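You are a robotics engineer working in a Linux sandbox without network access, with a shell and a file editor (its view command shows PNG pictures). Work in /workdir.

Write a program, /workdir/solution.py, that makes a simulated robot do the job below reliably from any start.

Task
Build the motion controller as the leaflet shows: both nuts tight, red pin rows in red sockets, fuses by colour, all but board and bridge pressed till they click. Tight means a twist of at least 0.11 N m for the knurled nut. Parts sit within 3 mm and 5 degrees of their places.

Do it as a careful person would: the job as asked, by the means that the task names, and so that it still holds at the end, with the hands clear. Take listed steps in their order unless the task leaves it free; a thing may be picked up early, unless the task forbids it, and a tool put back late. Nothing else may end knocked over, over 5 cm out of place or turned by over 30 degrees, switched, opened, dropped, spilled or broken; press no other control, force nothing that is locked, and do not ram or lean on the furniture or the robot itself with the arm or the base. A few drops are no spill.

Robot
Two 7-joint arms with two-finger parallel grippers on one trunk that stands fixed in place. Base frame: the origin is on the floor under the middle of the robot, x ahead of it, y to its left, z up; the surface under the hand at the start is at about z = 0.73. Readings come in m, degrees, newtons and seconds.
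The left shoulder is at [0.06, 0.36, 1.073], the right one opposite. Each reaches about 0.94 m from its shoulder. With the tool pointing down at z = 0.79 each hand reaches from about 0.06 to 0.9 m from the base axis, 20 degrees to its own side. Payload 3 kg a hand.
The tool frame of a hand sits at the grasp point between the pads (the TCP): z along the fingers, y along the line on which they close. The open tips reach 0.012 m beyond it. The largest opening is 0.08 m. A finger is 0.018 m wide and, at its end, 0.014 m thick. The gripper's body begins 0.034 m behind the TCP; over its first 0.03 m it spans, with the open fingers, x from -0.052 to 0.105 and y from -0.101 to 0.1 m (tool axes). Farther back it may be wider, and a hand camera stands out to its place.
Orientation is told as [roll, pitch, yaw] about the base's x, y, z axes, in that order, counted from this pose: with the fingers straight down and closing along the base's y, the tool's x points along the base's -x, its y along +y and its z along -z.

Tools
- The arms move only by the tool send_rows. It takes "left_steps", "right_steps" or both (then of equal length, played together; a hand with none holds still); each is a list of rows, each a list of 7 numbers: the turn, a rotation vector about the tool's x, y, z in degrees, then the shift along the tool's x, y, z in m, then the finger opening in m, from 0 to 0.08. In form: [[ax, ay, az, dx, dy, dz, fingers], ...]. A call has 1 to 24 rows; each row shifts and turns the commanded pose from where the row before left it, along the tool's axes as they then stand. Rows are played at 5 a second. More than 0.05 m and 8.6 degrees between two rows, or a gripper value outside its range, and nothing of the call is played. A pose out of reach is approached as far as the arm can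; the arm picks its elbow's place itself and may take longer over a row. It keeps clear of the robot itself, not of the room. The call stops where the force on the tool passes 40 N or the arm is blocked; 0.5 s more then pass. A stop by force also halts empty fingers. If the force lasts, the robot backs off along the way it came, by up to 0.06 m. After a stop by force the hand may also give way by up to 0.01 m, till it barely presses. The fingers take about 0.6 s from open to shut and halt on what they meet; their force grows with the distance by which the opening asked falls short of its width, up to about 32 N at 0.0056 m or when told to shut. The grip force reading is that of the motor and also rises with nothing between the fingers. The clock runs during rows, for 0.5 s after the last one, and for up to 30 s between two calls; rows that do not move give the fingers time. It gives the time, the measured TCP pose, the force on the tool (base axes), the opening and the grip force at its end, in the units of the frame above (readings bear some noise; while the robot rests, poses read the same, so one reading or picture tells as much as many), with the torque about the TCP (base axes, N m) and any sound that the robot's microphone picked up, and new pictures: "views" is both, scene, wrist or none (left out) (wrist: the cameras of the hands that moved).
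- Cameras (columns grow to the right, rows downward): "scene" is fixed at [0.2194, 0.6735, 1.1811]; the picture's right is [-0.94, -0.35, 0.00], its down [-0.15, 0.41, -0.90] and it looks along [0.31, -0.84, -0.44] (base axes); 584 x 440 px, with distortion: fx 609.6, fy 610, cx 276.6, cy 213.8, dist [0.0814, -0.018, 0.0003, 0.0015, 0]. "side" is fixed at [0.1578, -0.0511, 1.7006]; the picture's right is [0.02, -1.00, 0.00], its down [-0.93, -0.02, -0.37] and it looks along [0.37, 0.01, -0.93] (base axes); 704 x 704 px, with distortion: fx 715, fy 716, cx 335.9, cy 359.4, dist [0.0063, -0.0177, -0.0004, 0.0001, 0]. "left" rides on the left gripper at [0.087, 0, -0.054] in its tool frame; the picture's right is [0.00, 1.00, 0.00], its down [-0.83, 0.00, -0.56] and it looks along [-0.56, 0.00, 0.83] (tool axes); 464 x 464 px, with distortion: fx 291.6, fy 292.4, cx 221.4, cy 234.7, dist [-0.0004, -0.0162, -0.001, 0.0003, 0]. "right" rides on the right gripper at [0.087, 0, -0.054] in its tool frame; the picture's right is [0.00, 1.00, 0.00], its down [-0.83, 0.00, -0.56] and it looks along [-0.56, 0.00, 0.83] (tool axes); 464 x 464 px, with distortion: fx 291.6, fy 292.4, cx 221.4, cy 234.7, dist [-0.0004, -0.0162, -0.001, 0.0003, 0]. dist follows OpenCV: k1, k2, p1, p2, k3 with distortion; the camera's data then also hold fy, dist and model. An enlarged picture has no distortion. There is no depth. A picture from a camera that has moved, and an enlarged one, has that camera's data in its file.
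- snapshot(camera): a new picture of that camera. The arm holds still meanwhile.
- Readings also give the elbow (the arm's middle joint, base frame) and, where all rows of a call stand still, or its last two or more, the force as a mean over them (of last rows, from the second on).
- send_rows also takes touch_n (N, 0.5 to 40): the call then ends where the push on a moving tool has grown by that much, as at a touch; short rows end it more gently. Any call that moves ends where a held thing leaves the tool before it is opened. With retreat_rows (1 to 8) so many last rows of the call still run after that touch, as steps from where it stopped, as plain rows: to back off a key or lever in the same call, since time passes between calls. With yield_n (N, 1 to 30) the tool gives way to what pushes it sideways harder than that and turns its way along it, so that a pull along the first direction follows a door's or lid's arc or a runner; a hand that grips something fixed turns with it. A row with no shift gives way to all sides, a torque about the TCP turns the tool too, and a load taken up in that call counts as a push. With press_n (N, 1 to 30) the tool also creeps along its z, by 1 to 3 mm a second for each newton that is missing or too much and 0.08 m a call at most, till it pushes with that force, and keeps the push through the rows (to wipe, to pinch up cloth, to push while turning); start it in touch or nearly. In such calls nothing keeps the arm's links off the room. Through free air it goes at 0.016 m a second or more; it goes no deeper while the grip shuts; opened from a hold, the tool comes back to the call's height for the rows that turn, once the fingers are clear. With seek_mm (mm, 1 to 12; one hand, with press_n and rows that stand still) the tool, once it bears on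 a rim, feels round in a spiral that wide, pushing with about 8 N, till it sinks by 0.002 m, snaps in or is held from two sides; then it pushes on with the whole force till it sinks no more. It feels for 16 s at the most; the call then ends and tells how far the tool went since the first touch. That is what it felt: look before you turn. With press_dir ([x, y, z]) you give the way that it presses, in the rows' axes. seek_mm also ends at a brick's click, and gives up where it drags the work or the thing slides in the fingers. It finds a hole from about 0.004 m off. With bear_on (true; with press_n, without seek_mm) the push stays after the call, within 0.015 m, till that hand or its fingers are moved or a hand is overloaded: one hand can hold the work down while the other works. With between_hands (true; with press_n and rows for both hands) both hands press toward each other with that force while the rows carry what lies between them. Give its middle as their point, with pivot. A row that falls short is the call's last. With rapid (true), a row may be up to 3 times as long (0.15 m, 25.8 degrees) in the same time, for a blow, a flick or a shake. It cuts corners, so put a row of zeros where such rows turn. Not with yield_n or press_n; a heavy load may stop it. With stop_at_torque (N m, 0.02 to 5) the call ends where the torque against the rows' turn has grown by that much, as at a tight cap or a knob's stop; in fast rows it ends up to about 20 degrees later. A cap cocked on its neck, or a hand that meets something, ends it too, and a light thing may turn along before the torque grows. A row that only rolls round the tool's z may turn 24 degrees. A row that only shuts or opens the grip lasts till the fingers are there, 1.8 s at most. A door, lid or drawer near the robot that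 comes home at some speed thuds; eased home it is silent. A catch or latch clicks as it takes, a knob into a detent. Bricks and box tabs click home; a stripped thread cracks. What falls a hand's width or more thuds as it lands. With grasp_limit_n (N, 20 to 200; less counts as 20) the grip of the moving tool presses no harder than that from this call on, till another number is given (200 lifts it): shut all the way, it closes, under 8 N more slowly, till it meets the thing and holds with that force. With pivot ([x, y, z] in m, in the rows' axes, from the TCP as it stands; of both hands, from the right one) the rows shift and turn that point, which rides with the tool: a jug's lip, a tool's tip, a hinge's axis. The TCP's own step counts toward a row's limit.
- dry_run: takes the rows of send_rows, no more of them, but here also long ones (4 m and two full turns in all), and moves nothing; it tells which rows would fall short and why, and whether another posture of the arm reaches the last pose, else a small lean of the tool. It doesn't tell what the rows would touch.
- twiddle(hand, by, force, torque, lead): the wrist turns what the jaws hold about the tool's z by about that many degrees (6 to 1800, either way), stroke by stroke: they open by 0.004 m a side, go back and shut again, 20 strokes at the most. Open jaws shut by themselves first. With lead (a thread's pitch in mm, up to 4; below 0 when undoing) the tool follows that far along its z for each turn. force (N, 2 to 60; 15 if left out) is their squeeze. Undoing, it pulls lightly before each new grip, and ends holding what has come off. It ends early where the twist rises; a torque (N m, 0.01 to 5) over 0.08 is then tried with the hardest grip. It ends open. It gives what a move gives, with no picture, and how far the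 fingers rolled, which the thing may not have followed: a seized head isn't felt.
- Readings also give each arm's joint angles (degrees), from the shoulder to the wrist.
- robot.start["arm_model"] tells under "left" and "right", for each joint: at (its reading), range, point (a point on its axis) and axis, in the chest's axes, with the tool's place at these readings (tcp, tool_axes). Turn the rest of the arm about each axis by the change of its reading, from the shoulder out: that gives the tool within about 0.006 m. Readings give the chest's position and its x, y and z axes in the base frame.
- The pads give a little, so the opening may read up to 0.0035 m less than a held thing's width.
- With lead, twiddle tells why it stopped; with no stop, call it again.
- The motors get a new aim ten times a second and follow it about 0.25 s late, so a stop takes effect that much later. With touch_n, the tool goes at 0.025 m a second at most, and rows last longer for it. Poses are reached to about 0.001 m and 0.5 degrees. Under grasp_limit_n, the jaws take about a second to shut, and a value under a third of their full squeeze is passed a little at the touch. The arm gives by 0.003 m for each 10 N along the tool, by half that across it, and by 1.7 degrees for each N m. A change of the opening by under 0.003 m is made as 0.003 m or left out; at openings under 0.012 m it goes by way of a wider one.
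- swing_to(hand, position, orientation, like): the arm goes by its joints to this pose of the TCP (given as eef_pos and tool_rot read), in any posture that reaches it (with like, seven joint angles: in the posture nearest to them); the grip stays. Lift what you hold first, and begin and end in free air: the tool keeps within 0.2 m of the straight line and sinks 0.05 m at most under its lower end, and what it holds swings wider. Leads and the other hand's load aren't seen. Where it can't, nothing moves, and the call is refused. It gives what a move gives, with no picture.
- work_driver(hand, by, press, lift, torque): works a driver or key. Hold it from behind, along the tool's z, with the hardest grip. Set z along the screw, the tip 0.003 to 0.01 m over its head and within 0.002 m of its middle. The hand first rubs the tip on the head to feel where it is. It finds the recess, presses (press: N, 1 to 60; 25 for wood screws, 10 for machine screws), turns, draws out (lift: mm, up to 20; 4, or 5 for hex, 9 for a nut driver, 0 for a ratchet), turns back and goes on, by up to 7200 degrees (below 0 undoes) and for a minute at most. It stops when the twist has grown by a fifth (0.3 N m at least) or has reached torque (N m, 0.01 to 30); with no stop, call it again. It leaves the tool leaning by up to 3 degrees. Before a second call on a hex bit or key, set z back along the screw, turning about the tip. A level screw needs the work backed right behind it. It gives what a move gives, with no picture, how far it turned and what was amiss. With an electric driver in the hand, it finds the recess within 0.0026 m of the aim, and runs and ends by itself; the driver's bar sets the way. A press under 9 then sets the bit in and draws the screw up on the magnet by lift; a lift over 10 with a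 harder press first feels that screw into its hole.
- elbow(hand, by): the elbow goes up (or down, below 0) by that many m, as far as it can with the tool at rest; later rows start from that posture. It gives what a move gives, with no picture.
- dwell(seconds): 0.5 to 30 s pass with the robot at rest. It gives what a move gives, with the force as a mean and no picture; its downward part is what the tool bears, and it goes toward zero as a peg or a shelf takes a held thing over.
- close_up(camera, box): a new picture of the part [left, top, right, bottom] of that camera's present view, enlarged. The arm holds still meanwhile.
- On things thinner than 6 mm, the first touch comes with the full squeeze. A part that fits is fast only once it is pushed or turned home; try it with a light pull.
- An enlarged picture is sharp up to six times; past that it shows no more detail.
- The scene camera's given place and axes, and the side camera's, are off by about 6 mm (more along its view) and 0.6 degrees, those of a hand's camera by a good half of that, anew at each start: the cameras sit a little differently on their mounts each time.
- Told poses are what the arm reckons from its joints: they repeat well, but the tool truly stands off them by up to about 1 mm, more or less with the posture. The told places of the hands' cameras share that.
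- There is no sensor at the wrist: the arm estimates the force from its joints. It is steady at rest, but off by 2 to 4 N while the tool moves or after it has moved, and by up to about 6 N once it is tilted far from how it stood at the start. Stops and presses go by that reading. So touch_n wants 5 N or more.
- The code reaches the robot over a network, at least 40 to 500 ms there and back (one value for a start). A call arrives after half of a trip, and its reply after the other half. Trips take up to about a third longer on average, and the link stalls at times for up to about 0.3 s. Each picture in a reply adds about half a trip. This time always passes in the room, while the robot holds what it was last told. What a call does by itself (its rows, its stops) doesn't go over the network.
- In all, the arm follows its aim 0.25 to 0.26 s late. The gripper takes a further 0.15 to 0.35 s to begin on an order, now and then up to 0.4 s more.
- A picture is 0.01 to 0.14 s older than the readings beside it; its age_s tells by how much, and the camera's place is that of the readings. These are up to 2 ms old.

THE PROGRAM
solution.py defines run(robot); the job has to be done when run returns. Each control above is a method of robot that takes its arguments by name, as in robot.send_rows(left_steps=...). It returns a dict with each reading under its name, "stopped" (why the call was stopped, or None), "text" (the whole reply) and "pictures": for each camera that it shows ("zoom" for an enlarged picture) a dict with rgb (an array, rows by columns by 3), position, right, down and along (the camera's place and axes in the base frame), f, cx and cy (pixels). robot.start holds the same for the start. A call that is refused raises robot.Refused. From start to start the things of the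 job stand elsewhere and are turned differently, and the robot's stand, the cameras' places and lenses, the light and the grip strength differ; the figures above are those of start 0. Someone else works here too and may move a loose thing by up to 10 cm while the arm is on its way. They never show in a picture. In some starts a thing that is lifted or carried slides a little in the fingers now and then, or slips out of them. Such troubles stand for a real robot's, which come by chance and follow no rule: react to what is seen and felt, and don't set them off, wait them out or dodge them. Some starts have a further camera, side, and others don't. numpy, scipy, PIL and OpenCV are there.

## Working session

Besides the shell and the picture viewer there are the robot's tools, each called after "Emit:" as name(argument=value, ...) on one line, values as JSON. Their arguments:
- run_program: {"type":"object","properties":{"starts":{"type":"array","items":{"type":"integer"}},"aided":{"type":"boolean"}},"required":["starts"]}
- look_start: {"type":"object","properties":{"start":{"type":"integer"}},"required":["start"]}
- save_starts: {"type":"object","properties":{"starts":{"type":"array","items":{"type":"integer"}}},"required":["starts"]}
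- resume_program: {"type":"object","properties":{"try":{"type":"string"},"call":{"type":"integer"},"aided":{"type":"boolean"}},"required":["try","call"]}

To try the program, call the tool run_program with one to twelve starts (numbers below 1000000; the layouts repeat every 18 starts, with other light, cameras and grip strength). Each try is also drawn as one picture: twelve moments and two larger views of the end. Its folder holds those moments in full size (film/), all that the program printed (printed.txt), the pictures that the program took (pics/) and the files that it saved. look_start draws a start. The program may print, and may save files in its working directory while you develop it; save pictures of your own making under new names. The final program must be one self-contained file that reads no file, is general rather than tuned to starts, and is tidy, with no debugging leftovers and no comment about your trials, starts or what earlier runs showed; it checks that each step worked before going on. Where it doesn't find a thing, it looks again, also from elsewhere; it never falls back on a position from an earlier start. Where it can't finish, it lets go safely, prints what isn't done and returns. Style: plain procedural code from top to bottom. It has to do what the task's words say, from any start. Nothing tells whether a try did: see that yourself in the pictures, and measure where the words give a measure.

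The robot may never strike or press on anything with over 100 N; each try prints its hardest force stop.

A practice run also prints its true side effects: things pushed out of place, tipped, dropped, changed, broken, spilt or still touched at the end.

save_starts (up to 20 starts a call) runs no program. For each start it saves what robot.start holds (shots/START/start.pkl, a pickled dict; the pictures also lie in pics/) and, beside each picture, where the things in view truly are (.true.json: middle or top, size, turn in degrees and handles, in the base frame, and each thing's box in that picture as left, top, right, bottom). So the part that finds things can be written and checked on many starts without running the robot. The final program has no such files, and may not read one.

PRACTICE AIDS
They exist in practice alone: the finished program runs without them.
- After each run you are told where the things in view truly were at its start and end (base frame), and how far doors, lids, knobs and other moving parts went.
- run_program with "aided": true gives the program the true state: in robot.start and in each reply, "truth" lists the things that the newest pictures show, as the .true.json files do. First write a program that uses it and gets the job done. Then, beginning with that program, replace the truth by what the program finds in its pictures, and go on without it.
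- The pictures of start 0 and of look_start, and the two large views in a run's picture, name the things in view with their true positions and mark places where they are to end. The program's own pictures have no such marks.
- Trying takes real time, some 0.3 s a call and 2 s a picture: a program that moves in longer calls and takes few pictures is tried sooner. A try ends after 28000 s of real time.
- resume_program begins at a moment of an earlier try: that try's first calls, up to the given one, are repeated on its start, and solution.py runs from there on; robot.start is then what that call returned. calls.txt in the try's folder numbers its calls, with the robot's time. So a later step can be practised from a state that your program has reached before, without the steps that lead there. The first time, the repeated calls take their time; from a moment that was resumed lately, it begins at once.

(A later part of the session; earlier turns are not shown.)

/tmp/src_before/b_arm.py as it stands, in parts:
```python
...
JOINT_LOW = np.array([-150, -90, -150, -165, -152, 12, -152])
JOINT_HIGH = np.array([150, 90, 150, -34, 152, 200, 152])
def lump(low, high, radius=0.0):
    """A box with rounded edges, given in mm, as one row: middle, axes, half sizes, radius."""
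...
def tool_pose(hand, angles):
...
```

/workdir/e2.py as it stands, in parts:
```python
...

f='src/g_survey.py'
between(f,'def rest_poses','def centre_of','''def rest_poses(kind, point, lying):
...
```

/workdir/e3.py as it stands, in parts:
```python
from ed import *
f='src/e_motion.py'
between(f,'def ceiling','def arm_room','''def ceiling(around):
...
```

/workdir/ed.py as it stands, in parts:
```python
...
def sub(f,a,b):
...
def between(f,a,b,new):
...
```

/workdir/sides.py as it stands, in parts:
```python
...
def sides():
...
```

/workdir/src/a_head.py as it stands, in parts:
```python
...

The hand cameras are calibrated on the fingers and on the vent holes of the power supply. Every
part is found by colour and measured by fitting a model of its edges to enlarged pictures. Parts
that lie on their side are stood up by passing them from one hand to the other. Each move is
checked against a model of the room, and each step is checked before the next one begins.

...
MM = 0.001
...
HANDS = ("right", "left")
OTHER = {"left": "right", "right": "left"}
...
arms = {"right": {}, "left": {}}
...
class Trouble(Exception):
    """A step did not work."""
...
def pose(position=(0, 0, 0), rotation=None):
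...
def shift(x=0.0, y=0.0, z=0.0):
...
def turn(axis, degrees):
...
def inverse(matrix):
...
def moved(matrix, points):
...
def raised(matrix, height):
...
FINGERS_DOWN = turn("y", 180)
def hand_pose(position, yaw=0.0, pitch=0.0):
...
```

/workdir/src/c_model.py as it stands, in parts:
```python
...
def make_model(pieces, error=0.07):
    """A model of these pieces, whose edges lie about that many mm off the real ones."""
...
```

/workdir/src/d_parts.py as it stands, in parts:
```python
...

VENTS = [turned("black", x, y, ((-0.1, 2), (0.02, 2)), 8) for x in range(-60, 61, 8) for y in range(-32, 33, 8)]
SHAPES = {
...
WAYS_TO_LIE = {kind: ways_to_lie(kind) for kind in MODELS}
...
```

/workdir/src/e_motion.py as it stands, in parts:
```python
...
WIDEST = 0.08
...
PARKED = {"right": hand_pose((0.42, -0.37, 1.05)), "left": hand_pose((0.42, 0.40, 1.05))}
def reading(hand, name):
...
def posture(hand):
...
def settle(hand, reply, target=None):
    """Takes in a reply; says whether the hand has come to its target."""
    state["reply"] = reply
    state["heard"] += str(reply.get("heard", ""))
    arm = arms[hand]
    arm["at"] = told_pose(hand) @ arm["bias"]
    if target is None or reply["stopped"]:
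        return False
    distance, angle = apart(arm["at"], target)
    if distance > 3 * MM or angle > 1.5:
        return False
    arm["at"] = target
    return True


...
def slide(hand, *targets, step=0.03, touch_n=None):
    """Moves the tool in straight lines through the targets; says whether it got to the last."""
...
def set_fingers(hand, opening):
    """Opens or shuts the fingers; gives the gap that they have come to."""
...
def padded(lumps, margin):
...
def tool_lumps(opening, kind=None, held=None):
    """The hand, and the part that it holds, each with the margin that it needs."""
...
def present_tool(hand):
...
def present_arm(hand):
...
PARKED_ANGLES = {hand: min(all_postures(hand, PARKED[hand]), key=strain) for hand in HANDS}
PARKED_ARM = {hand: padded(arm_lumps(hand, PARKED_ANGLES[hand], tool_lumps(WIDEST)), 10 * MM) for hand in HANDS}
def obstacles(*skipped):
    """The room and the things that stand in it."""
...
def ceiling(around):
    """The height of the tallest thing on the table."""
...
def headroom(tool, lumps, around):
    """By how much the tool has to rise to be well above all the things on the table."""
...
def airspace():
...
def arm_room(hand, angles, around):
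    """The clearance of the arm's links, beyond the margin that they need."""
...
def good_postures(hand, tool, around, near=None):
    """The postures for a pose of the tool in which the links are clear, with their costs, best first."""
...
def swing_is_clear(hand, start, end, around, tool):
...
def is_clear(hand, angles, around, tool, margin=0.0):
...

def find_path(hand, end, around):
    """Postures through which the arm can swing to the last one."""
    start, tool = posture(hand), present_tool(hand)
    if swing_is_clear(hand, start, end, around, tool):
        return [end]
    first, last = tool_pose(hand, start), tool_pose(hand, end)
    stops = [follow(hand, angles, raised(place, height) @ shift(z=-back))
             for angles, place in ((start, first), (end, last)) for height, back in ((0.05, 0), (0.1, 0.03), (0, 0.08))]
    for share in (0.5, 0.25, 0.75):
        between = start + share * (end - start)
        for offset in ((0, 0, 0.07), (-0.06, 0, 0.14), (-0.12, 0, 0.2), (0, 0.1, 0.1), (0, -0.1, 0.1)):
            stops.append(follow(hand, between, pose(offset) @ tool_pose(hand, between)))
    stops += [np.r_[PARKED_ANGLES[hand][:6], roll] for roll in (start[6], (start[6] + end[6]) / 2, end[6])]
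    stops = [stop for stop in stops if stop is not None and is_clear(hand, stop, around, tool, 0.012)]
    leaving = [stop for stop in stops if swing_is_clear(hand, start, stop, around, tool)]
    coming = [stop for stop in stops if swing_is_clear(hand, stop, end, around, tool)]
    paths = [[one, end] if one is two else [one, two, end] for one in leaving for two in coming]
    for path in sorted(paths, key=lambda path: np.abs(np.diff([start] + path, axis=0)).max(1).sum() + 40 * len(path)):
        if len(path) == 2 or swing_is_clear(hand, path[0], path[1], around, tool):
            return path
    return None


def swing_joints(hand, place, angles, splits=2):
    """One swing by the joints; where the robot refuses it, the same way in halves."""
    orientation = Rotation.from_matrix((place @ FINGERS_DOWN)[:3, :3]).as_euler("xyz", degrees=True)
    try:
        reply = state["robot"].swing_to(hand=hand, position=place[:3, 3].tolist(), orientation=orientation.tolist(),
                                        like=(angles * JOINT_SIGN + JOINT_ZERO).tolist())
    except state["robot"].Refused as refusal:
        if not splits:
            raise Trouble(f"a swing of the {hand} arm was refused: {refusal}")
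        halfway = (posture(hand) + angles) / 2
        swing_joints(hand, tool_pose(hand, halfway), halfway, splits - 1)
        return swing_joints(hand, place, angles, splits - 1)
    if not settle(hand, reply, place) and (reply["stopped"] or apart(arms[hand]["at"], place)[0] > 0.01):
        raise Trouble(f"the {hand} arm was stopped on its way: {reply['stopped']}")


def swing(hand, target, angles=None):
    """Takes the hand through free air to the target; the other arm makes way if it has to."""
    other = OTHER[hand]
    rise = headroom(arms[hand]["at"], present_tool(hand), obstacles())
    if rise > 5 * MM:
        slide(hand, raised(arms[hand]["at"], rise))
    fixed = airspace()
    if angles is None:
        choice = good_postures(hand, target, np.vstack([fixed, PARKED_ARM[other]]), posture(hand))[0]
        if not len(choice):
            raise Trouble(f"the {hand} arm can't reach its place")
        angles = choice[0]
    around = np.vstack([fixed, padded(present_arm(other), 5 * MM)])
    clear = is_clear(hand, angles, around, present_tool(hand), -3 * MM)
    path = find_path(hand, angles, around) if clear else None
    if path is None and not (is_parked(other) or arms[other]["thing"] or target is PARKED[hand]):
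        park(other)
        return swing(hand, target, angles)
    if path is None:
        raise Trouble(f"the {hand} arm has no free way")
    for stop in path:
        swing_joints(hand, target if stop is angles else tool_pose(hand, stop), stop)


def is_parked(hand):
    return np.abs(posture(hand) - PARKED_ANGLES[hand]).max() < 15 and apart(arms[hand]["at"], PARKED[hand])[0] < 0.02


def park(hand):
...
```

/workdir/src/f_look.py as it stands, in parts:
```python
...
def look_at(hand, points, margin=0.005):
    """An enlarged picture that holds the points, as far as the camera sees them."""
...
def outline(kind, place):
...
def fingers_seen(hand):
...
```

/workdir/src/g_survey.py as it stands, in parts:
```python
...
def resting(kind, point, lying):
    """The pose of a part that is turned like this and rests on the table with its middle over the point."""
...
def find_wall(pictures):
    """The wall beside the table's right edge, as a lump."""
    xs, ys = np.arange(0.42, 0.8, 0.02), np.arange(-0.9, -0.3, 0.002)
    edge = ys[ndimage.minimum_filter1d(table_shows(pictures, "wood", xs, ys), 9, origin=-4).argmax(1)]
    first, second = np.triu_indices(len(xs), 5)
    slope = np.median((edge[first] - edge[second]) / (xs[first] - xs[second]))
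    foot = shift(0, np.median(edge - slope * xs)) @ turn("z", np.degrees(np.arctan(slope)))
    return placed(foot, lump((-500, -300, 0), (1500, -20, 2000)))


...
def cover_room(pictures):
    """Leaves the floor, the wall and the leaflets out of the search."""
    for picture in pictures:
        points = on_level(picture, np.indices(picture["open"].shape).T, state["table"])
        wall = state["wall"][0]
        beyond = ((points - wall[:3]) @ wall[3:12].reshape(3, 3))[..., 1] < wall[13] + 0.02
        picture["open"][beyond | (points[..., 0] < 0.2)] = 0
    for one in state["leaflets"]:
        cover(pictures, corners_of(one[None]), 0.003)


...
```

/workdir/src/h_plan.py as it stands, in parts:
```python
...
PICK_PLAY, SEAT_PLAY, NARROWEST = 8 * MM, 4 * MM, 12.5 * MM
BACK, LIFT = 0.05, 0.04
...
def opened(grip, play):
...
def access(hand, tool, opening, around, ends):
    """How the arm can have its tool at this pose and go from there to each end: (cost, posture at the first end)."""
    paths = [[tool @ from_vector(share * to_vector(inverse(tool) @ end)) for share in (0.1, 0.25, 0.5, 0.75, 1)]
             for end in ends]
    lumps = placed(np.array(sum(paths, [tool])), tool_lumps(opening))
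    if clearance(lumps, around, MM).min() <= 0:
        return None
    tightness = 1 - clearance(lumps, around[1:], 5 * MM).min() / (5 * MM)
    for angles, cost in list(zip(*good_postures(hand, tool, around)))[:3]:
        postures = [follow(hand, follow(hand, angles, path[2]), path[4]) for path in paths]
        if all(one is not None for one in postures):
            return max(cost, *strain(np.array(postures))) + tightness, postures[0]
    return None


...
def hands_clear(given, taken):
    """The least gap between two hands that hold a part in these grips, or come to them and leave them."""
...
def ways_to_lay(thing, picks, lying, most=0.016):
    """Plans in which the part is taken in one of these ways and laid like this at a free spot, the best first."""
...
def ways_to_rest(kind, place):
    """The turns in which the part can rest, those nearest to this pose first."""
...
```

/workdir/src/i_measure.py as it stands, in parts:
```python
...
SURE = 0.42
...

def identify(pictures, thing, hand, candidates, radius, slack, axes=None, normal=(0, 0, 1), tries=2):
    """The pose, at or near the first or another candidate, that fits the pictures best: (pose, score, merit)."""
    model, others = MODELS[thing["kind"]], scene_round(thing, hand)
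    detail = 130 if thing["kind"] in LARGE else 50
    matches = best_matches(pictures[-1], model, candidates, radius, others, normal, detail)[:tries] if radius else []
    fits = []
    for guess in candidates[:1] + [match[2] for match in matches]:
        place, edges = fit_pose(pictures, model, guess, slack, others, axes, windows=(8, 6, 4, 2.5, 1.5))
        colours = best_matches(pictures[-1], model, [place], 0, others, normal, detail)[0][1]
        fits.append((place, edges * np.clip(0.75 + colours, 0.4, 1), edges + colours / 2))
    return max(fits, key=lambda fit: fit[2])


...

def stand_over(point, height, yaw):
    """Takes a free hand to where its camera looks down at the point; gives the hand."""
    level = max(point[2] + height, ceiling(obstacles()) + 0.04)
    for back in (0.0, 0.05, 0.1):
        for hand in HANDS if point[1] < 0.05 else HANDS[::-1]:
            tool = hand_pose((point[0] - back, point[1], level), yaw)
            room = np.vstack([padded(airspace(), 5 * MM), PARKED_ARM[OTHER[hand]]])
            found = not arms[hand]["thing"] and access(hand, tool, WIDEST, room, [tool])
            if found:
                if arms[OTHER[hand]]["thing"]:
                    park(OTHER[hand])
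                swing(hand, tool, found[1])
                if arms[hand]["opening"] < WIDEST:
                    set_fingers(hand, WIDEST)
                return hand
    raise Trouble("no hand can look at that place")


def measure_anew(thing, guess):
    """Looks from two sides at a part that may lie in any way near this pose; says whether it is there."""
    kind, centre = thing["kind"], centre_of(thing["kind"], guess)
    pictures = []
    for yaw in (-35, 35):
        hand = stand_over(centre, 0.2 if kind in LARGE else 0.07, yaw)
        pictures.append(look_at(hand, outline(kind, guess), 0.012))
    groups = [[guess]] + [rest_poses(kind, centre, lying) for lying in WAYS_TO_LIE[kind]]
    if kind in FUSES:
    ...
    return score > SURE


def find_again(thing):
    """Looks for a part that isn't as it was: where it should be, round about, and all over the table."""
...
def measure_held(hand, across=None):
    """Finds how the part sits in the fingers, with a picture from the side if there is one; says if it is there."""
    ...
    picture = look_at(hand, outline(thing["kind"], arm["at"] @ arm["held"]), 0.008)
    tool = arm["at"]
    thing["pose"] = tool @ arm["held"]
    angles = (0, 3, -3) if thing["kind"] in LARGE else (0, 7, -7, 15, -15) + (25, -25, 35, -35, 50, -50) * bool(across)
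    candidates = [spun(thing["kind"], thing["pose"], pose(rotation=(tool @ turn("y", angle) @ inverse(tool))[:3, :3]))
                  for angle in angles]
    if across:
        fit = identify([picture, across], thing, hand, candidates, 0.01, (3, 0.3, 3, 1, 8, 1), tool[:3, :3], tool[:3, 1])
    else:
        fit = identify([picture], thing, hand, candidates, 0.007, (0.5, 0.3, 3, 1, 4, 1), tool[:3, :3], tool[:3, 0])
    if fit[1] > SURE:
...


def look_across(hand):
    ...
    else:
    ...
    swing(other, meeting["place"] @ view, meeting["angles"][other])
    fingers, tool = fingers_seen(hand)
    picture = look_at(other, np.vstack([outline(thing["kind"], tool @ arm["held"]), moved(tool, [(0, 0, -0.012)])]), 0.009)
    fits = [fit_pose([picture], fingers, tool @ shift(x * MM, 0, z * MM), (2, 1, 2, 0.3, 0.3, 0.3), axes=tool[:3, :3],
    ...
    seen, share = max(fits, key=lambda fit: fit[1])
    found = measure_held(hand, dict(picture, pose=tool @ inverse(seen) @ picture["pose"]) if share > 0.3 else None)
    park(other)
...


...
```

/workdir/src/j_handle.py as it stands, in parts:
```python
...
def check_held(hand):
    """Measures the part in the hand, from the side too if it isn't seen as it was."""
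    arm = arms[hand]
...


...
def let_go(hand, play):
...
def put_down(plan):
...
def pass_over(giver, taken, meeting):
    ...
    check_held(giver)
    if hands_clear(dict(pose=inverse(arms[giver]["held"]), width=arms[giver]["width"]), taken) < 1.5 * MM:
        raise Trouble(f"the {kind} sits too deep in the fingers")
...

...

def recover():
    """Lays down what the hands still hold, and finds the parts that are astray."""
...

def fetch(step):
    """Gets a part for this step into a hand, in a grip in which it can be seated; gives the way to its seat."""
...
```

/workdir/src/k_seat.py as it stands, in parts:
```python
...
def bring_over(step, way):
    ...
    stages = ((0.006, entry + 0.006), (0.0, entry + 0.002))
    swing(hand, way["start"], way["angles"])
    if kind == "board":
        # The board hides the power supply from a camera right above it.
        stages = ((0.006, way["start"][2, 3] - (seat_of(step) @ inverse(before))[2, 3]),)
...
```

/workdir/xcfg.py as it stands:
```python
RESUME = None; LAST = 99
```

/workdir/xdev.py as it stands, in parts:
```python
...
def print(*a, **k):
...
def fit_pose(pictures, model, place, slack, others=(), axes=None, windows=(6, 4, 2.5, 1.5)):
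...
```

View /workdir/v/a.jpg

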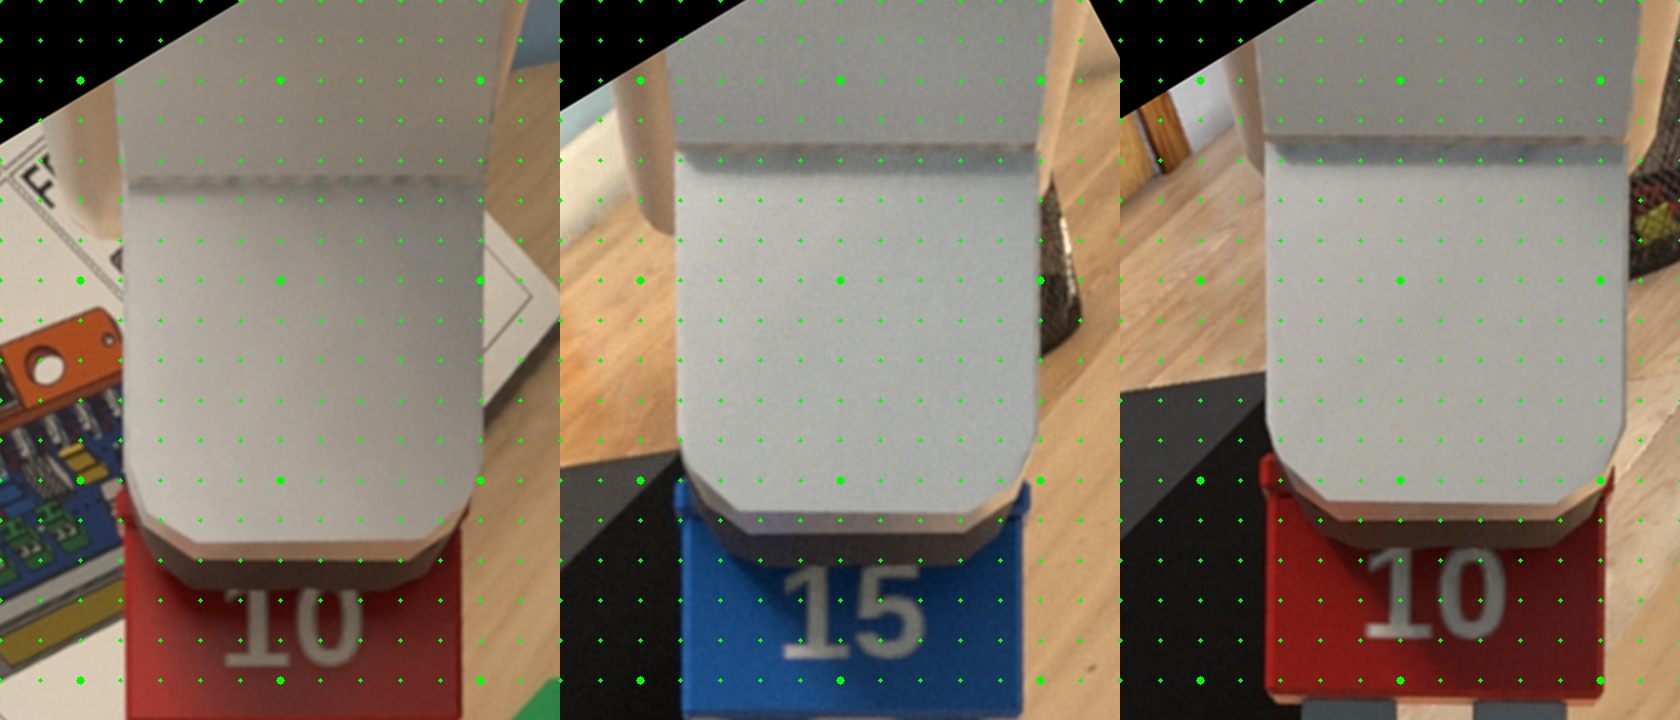

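```bash
cd /workdir; cp -r src src_023; cat > p1.py <<'E'
from ed import *
sub('a_head', '''The hand cameras are calibrated on the fingers and on the vent holes of the power supply. Every
part is found by colour and measured by fitting a model of its edges to enlarged pictures. Parts
that lie on their side are stood up by passing them from one hand to the other. Each move is
checked against a model of the room, and each step is checked before the next one begins.''',
'''The hand cameras are calibrated on the fingers. Every part is found by colour and measured by
fitting a model of its edges to enlarged pictures. Parts that lie on their side are stood up by
passing them from one hand to the other. Each move is checked against a model of the room, and
each step is checked before the next one begins.''')
sub('g_survey', 'lump((-500, -300, 0), (1500, -20, 2000))', 'lump((-500, -300, 0), (1500, -6, 2000))')
sub('g_survey', 'wall[13] + 0.02', 'wall[13] + 0.006')
sub('e_motion', '''    if distance > 3 * MM or angle > 1.5:
        return False
    arm["at"] = target
    return True
''', '''    if distance < 1.2 * MM and angle < 0.8:
        arm["at"] = target
    return distance < 3 * MM and angle < 1.5
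''')
between('e_motion', 'def find_path(', 'def swing_joints(', '''def shortened(path, is_free):
    """The stops of a path that can't be left out."""
    if len(path) == 1:
        return []
    farthest = next(index for index in range(len(path) - 1, 0, -1) if index == 1 or is_free(path[0], path[index]))
    return [path[farthest]] + shortened(path[farthest:], is_free)


def find_path(hand, end, around):
    """Postures through which the arm can swing to the last one, found by growing paths from both ends."""
    start, tool = posture(hand), present_tool(hand)

    def is_free(one, two):
        return swing_is_clear(hand, one, two, around, tool)

    if is_free(start, end):
        return [end]
    random = np.random.default_rng(0)
    leaving, coming, found = [[start]], [[end]], []
    for attempt in range(900):
        growing, waiting = (leaving, coming) if attempt % 2 else (coming, leaving)
        aim = random.dirichlet((0.7, 0.7, 0.5)) @ [start, end, PARKED_ANGLES[hand]] + random.normal(0, 8 + attempt / 25, 7)
        aim = np.clip(aim, JOINT_LOW + 5, JOINT_HIGH - 5)
        path = min(growing, key=lambda one: np.linalg.norm(one[-1] - aim))
        stop = path[-1] + (aim - path[-1]) * min(1, random.uniform(10, 60) / np.abs(aim - path[-1]).max())
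        if is_clear(hand, stop, around, tool, 0.012) and is_free(path[-1], stop):
            growing.append(path + [stop])
            rest = min(waiting, key=lambda one: np.linalg.norm(one[-1] - stop))
            if is_free(stop, rest[-1]):
                whole = growing[-1] + rest[::-1]
                found.append(shortened(whole if growing is leaving else whole[::-1], is_free))
        if len(found) == 4:
            break
    return min(found, default=None,
               key=lambda path: np.linalg.norm(np.diff([start] + path, axis=0), axis=1).sum() + 30 * len(path))


''')
between('e_motion', 'def swing(hand', 'def is_parked(', '''def swing(hand, target, angles=None, opening=None):
    """Takes the hand through free air to the target; the other arm makes way if it has to."""
    other = OTHER[hand]
    rise = headroom(arms[hand]["at"], present_tool(hand), obstacles())
    if rise > 5 * MM:
        slide(hand, raised(arms[hand]["at"], rise))
    if opening is not None and opening < arms[hand]["opening"]:
        set_fingers(hand, opening)
    if angles is None:
        choice = good_postures(hand, target, np.vstack([airspace(), PARKED_ARM[other]]), posture(hand))[0]
        if not len(choice):
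            raise Trouble(f"the {hand} arm can't reach its place")
        angles = choice[0]
    other_arm = padded(present_arm(other), 5 * MM)
    clear = is_clear(hand, angles, other_arm, present_tool(hand), -3 * MM)
    path = find_path(hand, angles, np.vstack([airspace(), other_arm])) if clear else None
    if path is None and not (is_parked(other) or arms[other]["thing"] or target is PARKED[hand]):
        park(other)
        return swing(hand, target, angles, opening)
    if path is None:
        raise Trouble(f"the {hand} arm has no free way")
    for stop in path:
        swing_joints(hand, target if stop is angles else tool_pose(hand, stop), stop)
    if opening is not None and opening > arms[hand]["opening"]:
        set_fingers(hand, opening)


''')
sub('h_plan', '''        if all(one is not None for one in postures):
''', '''        if all(one is not None for one in postures) and arm_room(hand, np.array(postures), around).min() > 0:
''')
between('i_measure', 'def stand_over(', 'def measure_anew(', '''def stand_over(point, height, yaw):
    """Takes a free hand to where its camera looks down at the point, leaning if it has to; gives the hand."""
    height = max(height, ceiling(obstacles()) + 0.04 - point[2])
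    room = padded(airspace(), 5 * MM)
    turns = itertools.product((0, 40, -40, 80, -80, 120, -120), (0, -15, -30, -45), (0, -15, -30))
    for spin, roll, pitch in sorted(turns, key=lambda angles: np.abs(angles) @ (1, 2, 2)):
        tool = pose(point) @ turn("x", roll) @ turn("y", pitch) @ hand_pose((0, 0, height), yaw + spin)
        tool = tool @ shift(z=min(headroom(tool, tool_lumps(WIDEST), obstacles()) / tool[2, 2], 0))
        for hand in HANDS if point[1] < 0.05 else HANDS[::-1]:
            found = not arms[hand]["thing"] and access(hand, tool, WIDEST, np.vstack([room, PARKED_ARM[OTHER[hand]]]), [tool])
            if found:
                park(OTHER[hand])
                swing(hand, tool, found[1], WIDEST)
                return hand
    raise Trouble("no hand can look at that place")


''')
sub('i_measure', '''        fits.append((place, edges * np.clip(0.75 + colours, 0.4, 1), edges + colours / 2))
''', '''        fits.append((place, edges * np.clip(0.75 + colours, 0.4, 1), edges + colours / 2 + (0 if fits else trust)))
''')
sub('i_measure', 'normal=(0, 0, 1), tries=2):\n    """The pose, at or near the first or another candidate, that fits the pictures best: (pose, score, merit)."""',
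 'normal=(0, 0, 1), tries=2, trust=0.0):\n    """The pose, at or near the first or another candidate, that fits the pictures best: (pose, score, merit).\n\n    The first candidate is ahead in merit by trust.\n    """')
sub('i_measure', '(0.5, 0.3, 3, 1, 4, 1), tool[:3, :3], tool[:3, 0])', '(0.5, 0.3, 3, 1, 4, 1), tool[:3, :3], tool[:3, 0],\n                       trust=0.08)')
between('i_measure', '    fingers, tool = fingers_seen(hand)\n    picture = look_at(other', '    found = measure_held(hand, dict', '''    tool = arm["at"]
    picture = look_at(other, np.vstack([outline(thing["kind"], tool @ arm["held"]), moved(tool, [(0, 0, -0.012)])]), 0.009)
    side = np.sign(moved(inverse(tool), picture["pose"][:3, 3])[1])
    tool = tool @ shift(y=side * (float(reading(hand, "finger_gap")) / 2 + 14.9 * MM))
    fits = [fit_pose([picture], FINGER_BACK, tool @ shift(x * MM, 0, z * MM), (2, 1, 2, 0.3, 0.3, 0.3), axes=tool[:3, :3],
                     windows=(10, 6, 4, 2.5, 1.5)) for x in range(-6, 7, 2) for z in range(-6, 7, 2)]
    seen, share = max(fits, key=lambda fit: fit[1])
''')
sub('i_measure', 'if share > 0.3 else None', 'if share > SURE else None')
sub('d_parts', '''VENTS = [''', '''FINGER_BACK = make_model([("grey", np.array([(side * x, y, z) for side in (-1, 1) for y in (-0.05, 0.05)
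                                             for x, z in ((9, -6.5), (9, 7.6), (8.2, 9.9), (5.5, 11.7))]))])
VENTS = [''')
sub('j_handle', '"""Measures the part in the hand, from the side too if it isn\'t seen as it was."""', '"""Makes sure by feel and by sight that the part is in the hand, and measures it there."""')
sub('j_handle', '''    swing(hand, way["start"], way["angles"])
    set_fingers(hand, opened(grip, PICK_PLAY))
''', '''    swing(hand, way["start"], way["angles"], opened(grip, PICK_PLAY))
''')
between('j_handle', '    if hands_clear(dict(pose=inverse(arms[giver]', '    pictures = []\n    for reach, back', '''    given = dict(pose=inverse(arms[giver]["held"]), width=arms[giver]["width"])
    grips = [dict(taken, pose=taken["pose"] @ shift(z=-back * MM)) for back in (0, 1, 2)]
    taken = next((grip for grip in grips if hands_clear(given, grip) > 1.5 * MM), None)
    if taken is None:
        raise Trouble(f"the {kind} sits too deep in the fingers")
    swing(taker, thing["pose"] @ taken["pose"] @ shift(z=-BACK), meeting["angles"][taker], opened(taken, PICK_PLAY))
''')
between('j_handle', 'def recover(', 'def fetch(', '''def lay_down(hand):
    """Puts the part in the hand on a free spot of the table: flat if it hangs nearly so, else as it hangs."""
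    arm = arms[hand]
    thing = arm["thing"]
    picks = [dict(hand=hand, grip=dict(pose=inverse(arm["held"]), width=arm["width"], cost=0), cost=0)]
    hanging = pose(rotation=(FINGERS_DOWN @ arm["held"])[:3, :3])
    flat = ways_to_rest(thing["kind"], hanging)[0]
    plans = ((flat[2, :3] @ hanging[2, :3] > 0.8 and ways_to_lay(thing, picks, flat, most=0.05))
             or ways_to_lay(thing, picks, hanging, most=0.05))
    if not plans:
        raise Trouble(f"there is no room to lay the {thing['kind']} down")
    put_down(plans[0])


def recover():
    """Lays down what the hands still hold, and finds the parts that are astray."""
    for hand, arm in arms.items():
        thing = arm["thing"]
        if thing is None:
            continue
        if reading(hand, "finger_gap") > 1.2 * MM:
            lay_down(hand)
        else:
            thing["pose"] = resting(thing["kind"], (arm["at"] @ arm["held"])[:2, 3], WAYS_TO_LIE[thing["kind"]][0])
            let_go(hand, PICK_PLAY)
        thing["lost"] = True
    for thing in things:
        if thing["lost"]:
            find_again(thing)


''')
E
cat ed.py; python3 p1.py; cat > a_.py <<'E'
from sides import *
for run, L, f, p, tool in sides():
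    side = np.sign(moved(inverse(tool), p["pose"][:3, 3])[1])
    t2 = tool @ shift(y=side * (0.0023 + 14.9 * MM))
    fits = [fit_pose([p], FINGER_BACK, t2 @ shift(x * MM, 0, z * MM), (2, 1, 2, 0.3, 0.3, 0.3), axes=tool[:3, :3], windows=(10, 6, 4, 2.5, 1.5)) for x in range(-6, 7, 2) for z in range(-6, 7, 2)]
    fits.sort(key=lambda f: -f[1]); v = [((inverse(t2) @ s)[:3, 3] / MM, round(float(sh), 2)) for s, sh in fits]
    nxt = next(x for x in v if np.linalg.norm(x[0] - v[0][0]) > 0.7)
    print(run, p['call'], v[0], nxt)
E
OMP_NUM_THREADS=1 python3 a_.py
```

```text
import re
def sub(f,a,b):
    s=open(f).read(); assert a in s,(f,a); open(f,'w').write(s.replace(a,b))
def between(f,a,b,new):
    s=open(f).read(); i=s.index(a); j=s.index(b,i+1) if b else len(s); open(f,'w').write(s[:i]+new+s[j:])Traceback (most recent call last):
  File "/workdir/p1.py", line 2, in <module>
    sub('a_head', '''The hand cameras are calibrated on the fingers and on the vent holes of the power supply. Every
    ~~~^^^^^^^^^^^^^^^^^^^^^^^^^^^^^^^^^^^^^^^^^^^^^^^^^^^^^^^^^^^^^^^^^^^^^^^^^^^^^^^^^^^^^^^^^^^^^^^^^^^^^^^^^^^^^
    part is found by colour and measured by fitting a model of its edges to enlarged pictures. Parts
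    ^^^^^^^^^^^^^^^^^^^^^^^^^^^^^^^^^^^^^^^^^^^^^^^^^^^^^^^^^^^^^^^^^^^^^^^^^^^^^^^^^^^^^^^^^^^^^^^^
    ...<4 lines>...
    passing them from one hand to the other. Each move is checked against a model of the room, and
    ^^^^^^^^^^^^^^^^^^^^^^^^^^^^^^^^^^^^^^^^^^^^^^^^^^^^^^^^^^^^^^^^^^^^^^^^^^^^^^^^^^^^^^^^^^^^^^
    each step is checked before the next one begins.''')
    ^^^^^^^^^^^^^^^^^^^^^^^^^^^^^^^^^^^^^^^^^^^^^^^^^^^^
  File "/workdir/ed.py", line 3, in sub
    s=open(f).read(); assert a in s,(f,a); open(f,'w').write(s.replace(a,b))
      ~~~~^^^
FileNotFoundError: [Errno 2] No such file or directory: 'a_head'
Traceback (most recent call last):
  File "/workdir/a_.py", line 5, in <module>
    fits = [fit_pose([p], FINGER_BACK, t2 @ shift(x * MM, 0, z * MM), (2, 1, 2, 0.3, 0.3, 0.3), axes=tool[:3, :3], windows=(10, 6, 4, 2.5, 1.5)) for x in range(-6, 7, 2) for z in range(-6, 7, 2)]
                          ^^^^^^^^^^^
NameError: name 'FINGER_BACK' is not defined
```

```bash
cd /workdir && ls && wc -l src/*.py && cat ed.py && cat mk.sh && cat build.py
```

```text
a_.py
build.py
cal0.py
cal1.py
cal2.py
dat.py
data0.pkl
e1.py
e2.py
e3.py
e4.py
e5.py
e6.py
e7.py
e8.py
ed.py
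he0.npy
lg.py
lib.py
lib0.py
mk.sh
mock0.py
mont.py
off.py
ortho0.py
p1.py
pics
room0.py
runs
s_all.py
s_drv.py
s_fin.py
s_psu.py
shape.py
shots
sides.py
solution.py
src
src_023
start0
survey.pkl
sv.py
t1.py
t10.py
t11.py
t12.py
t2.py
t3.py
t4.py
t5.py
t6.py
t7.py
t8.py
t9.py
t_arm.py
truth.py
u1.py
v
x1.py
x2.py
x3.py
xcfg.py
xdev.py
xf.py
xrun.py
    94 src/a_head.py
   164 src/b_arm.py
   290 src/c_model.py
   129 src/d_parts.py
   238 src/e_motion.py
    87 src/f_look.py
   205 src/g_survey.py
   336 src/h_plan.py
   200 src/i_measure.py
   203 src/j_handle.py
   224 src/k_seat.py
  2170 total
import re
def sub(f,a,b):
    s=open(f).read(); assert a in s,(f,a); open(f,'w').write(s.replace(a,b))
def between(f,a,b,new):
    s=open(f).read(); i=s.index(a); j=s.index(b,i+1) if b else len(s); open(f,'w').write(s[:i]+new+s[j:])
#!/bin/bash
# mk.sh [RUN STEP [LAST]]: dev build
cd /workdir
if [ -n "$1" ] && [ "$1" != "-" ]; then
  d=$(ls -d runs/$1_*); echo "RESUME = ('/workdir/$d/cp_$2.pkl', $2); LAST = ${3:-99}" > xcfg.py
  echo $d; grep "CHECKPOINT $2 " $d/printed.txt $d/trace.txt 2>/dev/null
else echo "RESUME = None; LAST = ${3:-99}" > xcfg.py; fi
python3 build.py xdev.py xcfg.py xrun.py
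import glob,sys
def source(extra=None,upto='z'):
    s=''.join(open(f).read() for f in sorted(glob.glob('/workdir/src/*.py')) if f.split('/')[-1][0]<=upto)
    if extra: s+='\n'+open(extra).read()
    return s.rstrip()+'\n'
if __name__=='__main__':
    open('/workdir/solution.py','w').write(''.join([source()]+['\n\n'+open(f).read() for f in sys.argv[1:]]))
```

```bash
cd /workdir && cat p1.py
```

```text
from ed import *
sub('a_head', '''The hand cameras are calibrated on the fingers and on the vent holes of the power supply. Every
part is found by colour and measured by fitting a model of its edges to enlarged pictures. Parts
that lie on their side are stood up by passing them from one hand to the other. Each move is
checked against a model of the room, and each step is checked before the next one begins.''',
'''The hand cameras are calibrated on the fingers. Every part is found by colour and measured by
fitting a model of its edges to enlarged pictures. Parts that lie on their side are stood up by
passing them from one hand to the other. Each move is checked against a model of the room, and
each step is checked before the next one begins.''')
sub('g_survey', 'lump((-500, -300, 0), (1500, -20, 2000))', 'lump((-500, -300, 0), (1500, -6, 2000))')
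sub('g_survey', 'wall[13] + 0.02', 'wall[13] + 0.006')
sub('e_motion', '''    if distance > 3 * MM or angle > 1.5:
        return False
    arm["at"] = target
    return True
''', '''    if distance < 1.2 * MM and angle < 0.8:
        arm["at"] = target
    return distance < 3 * MM and angle < 1.5
''')
between('e_motion', 'def find_path(', 'def swing_joints(', '''def shortened(path, is_free):
    """The stops of a path that can't be left out."""
    if len(path) == 1:
        return []
    farthest = next(index for index in range(len(path) - 1, 0, -1) if index == 1 or is_free(path[0], path[index]))
    return [path[farthest]] + shortened(path[farthest:], is_free)


def find_path(hand, end, around):
    """Postures through which the arm can swing to the last one, found by growing paths from both ends."""
    start, tool = posture(hand), present_tool(hand)

    def is_free(one, two):
        return swing_is_clear(hand, one, two, around, tool)

    if is_free(start, end):
        return [end]
    random = np.random.default_rng(0)
    leaving, coming, found = [[start]], [[end]], []
    for attempt in range(900):
        growing, waiting = (leaving, coming) if attempt % 2 else (coming, leaving)
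        aim = random.dirichlet((0.7, 0.7, 0.5)) @ [start, end, PARKED_ANGLES[hand]] + random.normal(0, 8 + attempt / 25, 7)
        aim = np.clip(aim, JOINT_LOW + 5, JOINT_HIGH - 5)
        path = min(growing, key=lambda one: np.linalg.norm(one[-1] - aim))
        stop = path[-1] + (aim - path[-1]) * min(1, random.uniform(10, 60) / np.abs(aim - path[-1]).max())
        if is_clear(hand, stop, around, tool, 0.012) and is_free(path[-1], stop):
            growing.append(path + [stop])
            rest = min(waiting, key=lambda one: np.linalg.norm(one[-1] - stop))
            if is_free(stop, rest[-1]):
                whole = growing[-1] + rest[::-1]
                found.append(shortened(whole if growing is leaving else whole[::-1], is_free))
        if len(found) == 4:
            break
    return min(found, default=None,
               key=lambda path: np.linalg.norm(np.diff([start] + path, axis=0), axis=1).sum() + 30 * len(path))


''')
between('e_motion', 'def swing(hand', 'def is_parked(', '''def swing(hand, target, angles=None, opening=None):
    """Takes the hand through free air to the target; the other arm makes way if it has to."""
    other = OTHER[hand]
    rise = headroom(arms[hand]["at"], present_tool(hand), obstacles())
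    if rise > 5 * MM:
        slide(hand, raised(arms[hand]["at"], rise))
    if opening is not None and opening < arms[hand]["opening"]:
        set_fingers(hand, opening)
    if angles is None:
        choice = good_postures(hand, target, np.vstack([airspace(), PARKED_ARM[other]]), posture(hand))[0]
        if not len(choice):
            raise Trouble(f"the {hand} arm can't reach its place")
        angles = choice[0]
    other_arm = padded(present_arm(other), 5 * MM)
    clear = is_clear(hand, angles, other_arm, present_tool(hand), -3 * MM)
    path = find_path(hand, angles, np.vstack([airspace(), other_arm])) if clear else None
    if path is None and not (is_parked(other) or arms[other]["thing"] or target is PARKED[hand]):
        park(other)
        return swing(hand, target, angles, opening)
    if path is None:
        raise Trouble(f"the {hand} arm has no free way")
    for stop in path:
        swing_joints(hand, target if stop is angles else tool_pose(hand, stop), stop)
    if opening is not None and opening > arms[hand]["opening"]:
        set_fingers(hand, opening)


''')
sub('h_plan', '''        if all(one is not None for one in postures):
''', '''        if all(one is not None for one in postures) and arm_room(hand, np.array(postures), around).min() > 0:
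''')
between('i_measure', 'def stand_over(', 'def measure_anew(', '''def stand_over(point, height, yaw):
    """Takes a free hand to where its camera looks down at the point, leaning if it has to; gives the hand."""
    height = max(height, ceiling(obstacles()) + 0.04 - point[2])
    room = padded(airspace(), 5 * MM)
    turns = itertools.product((0, 40, -40, 80, -80, 120, -120), (0, -15, -30, -45), (0, -15, -30))
    for spin, roll, pitch in sorted(turns, key=lambda angles: np.abs(angles) @ (1, 2, 2)):
        tool = pose(point) @ turn("x", roll) @ turn("y", pitch) @ hand_pose((0, 0, height), yaw + spin)
        tool = tool @ shift(z=min(headroom(tool, tool_lumps(WIDEST), obstacles()) / tool[2, 2], 0))
        for hand in HANDS if point[1] < 0.05 else HANDS[::-1]:
            found = not arms[hand]["thing"] and access(hand, tool, WIDEST, np.vstack([room, PARKED_ARM[OTHER[hand]]]), [tool])
            if found:
                park(OTHER[hand])
                swing(hand, tool, found[1], WIDEST)
                return hand
    raise Trouble("no hand can look at that place")


''')
sub('i_measure', '''        fits.append((place, edges * np.clip(0.75 + colours, 0.4, 1), edges + colours / 2))
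''', '''        fits.append((place, edges * np.clip(0.75 + colours, 0.4, 1), edges + colours / 2 + (0 if fits else trust)))
''')
sub('i_measure', 'normal=(0, 0, 1), tries=2):\n    """The pose, at or near the first or another candidate, that fits the pictures best: (pose, score, merit)."""',
 'normal=(0, 0, 1), tries=2, trust=0.0):\n    """The pose, at or near the first or another candidate, that fits the pictures best: (pose, score, merit).\n\n    The first candidate is ahead in merit by trust.\n    """')
sub('i_measure', '(0.5, 0.3, 3, 1, 4, 1), tool[:3, :3], tool[:3, 0])', '(0.5, 0.3, 3, 1, 4, 1), tool[:3, :3], tool[:3, 0],\n                       trust=0.08)')
between('i_measure', '    fingers, tool = fingers_seen(hand)\n    picture = look_at(other', '    found = measure_held(hand, dict', '''    tool = arm["at"]
    picture = look_at(other, np.vstack([outline(thing["kind"], tool @ arm["held"]), moved(tool, [(0, 0, -0.012)])]), 0.009)
    side = np.sign(moved(inverse(tool), picture["pose"][:3, 3])[1])
    tool = tool @ shift(y=side * (float(reading(hand, "finger_gap")) / 2 + 14.9 * MM))
    fits = [fit_pose([picture], FINGER_BACK, tool @ shift(x * MM, 0, z * MM), (2, 1, 2, 0.3, 0.3, 0.3), axes=tool[:3, :3],
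                     windows=(10, 6, 4, 2.5, 1.5)) for x in range(-6, 7, 2) for z in range(-6, 7, 2)]
    seen, share = max(fits, key=lambda fit: fit[1])
''')
sub('i_measure', 'if share > 0.3 else None', 'if share > SURE else None')
sub('d_parts', '''VENTS = [''', '''FINGER_BACK = make_model([("grey", np.array([(side * x, y, z) for side in (-1, 1) for y in (-0.05, 0.05)
                                             for x, z in ((9, -6.5), (9, 7.6), (8.2, 9.9), (5.5, 11.7))]))])
VENTS = [''')
sub('j_handle', '"""Measures the part in the hand, from the side too if it isn\'t seen as it was."""', '"""Makes sure by feel and by sight that the part is in the hand, and measures it there."""')
sub('j_handle', '''    swing(hand, way["start"], way["angles"])
    set_fingers(hand, opened(grip, PICK_PLAY))
''', '''    swing(hand, way["start"], way["angles"], opened(grip, PICK_PLAY))
''')
between('j_handle', '    if hands_clear(dict(pose=inverse(arms[giver]', '    pictures = []\n    for reach, back', '''    given = dict(pose=inverse(arms[giver]["held"]), width=arms[giver]["width"])
    grips = [dict(taken, pose=taken["pose"] @ shift(z=-back * MM)) for back in (0, 1, 2)]
    taken = next((grip for grip in grips if hands_clear(given, grip) > 1.5 * MM), None)
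    if taken is None:
        raise Trouble(f"the {kind} sits too deep in the fingers")
    swing(taker, thing["pose"] @ taken["pose"] @ shift(z=-BACK), meeting["angles"][taker], opened(taken, PICK_PLAY))
''')
between('j_handle', 'def recover(', 'def fetch(', '''def lay_down(hand):
    """Puts the part in the hand on a free spot of the table: flat if it hangs nearly so, else as it hangs."""
    arm = arms[hand]
    thing = arm["thing"]
    picks = [dict(hand=hand, grip=dict(pose=inverse(arm["held"]), width=arm["width"], cost=0), cost=0)]
    hanging = pose(rotation=(FINGERS_DOWN @ arm["held"])[:3, :3])
    flat = ways_to_rest(thing["kind"], hanging)[0]
    plans = ((flat[2, :3] @ hanging[2, :3] > 0.8 and ways_to_lay(thing, picks, flat, most=0.05))
             or ways_to_lay(thing, picks, hanging, most=0.05))
    if not plans:
        raise Trouble(f"there is no room to lay the {thing['kind']} down")
    put_down(plans[0])


def recover():
    """Lays down what the hands still hold, and finds the parts that are astray."""
    for hand, arm in arms.items():
        thing = arm["thing"]
        if thing is None:
            continue
        if reading(hand, "finger_gap") > 1.2 * MM:
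            lay_down(hand)
        else:
            thing["pose"] = resting(thing["kind"], (arm["at"] @ arm["held"])[:2, 3], WAYS_TO_LIE[thing["kind"]][0])
            let_go(hand, PICK_PLAY)
        thing["lost"] = True
    for thing in things:
        if thing["lost"]:
            find_again(thing)


''')
```

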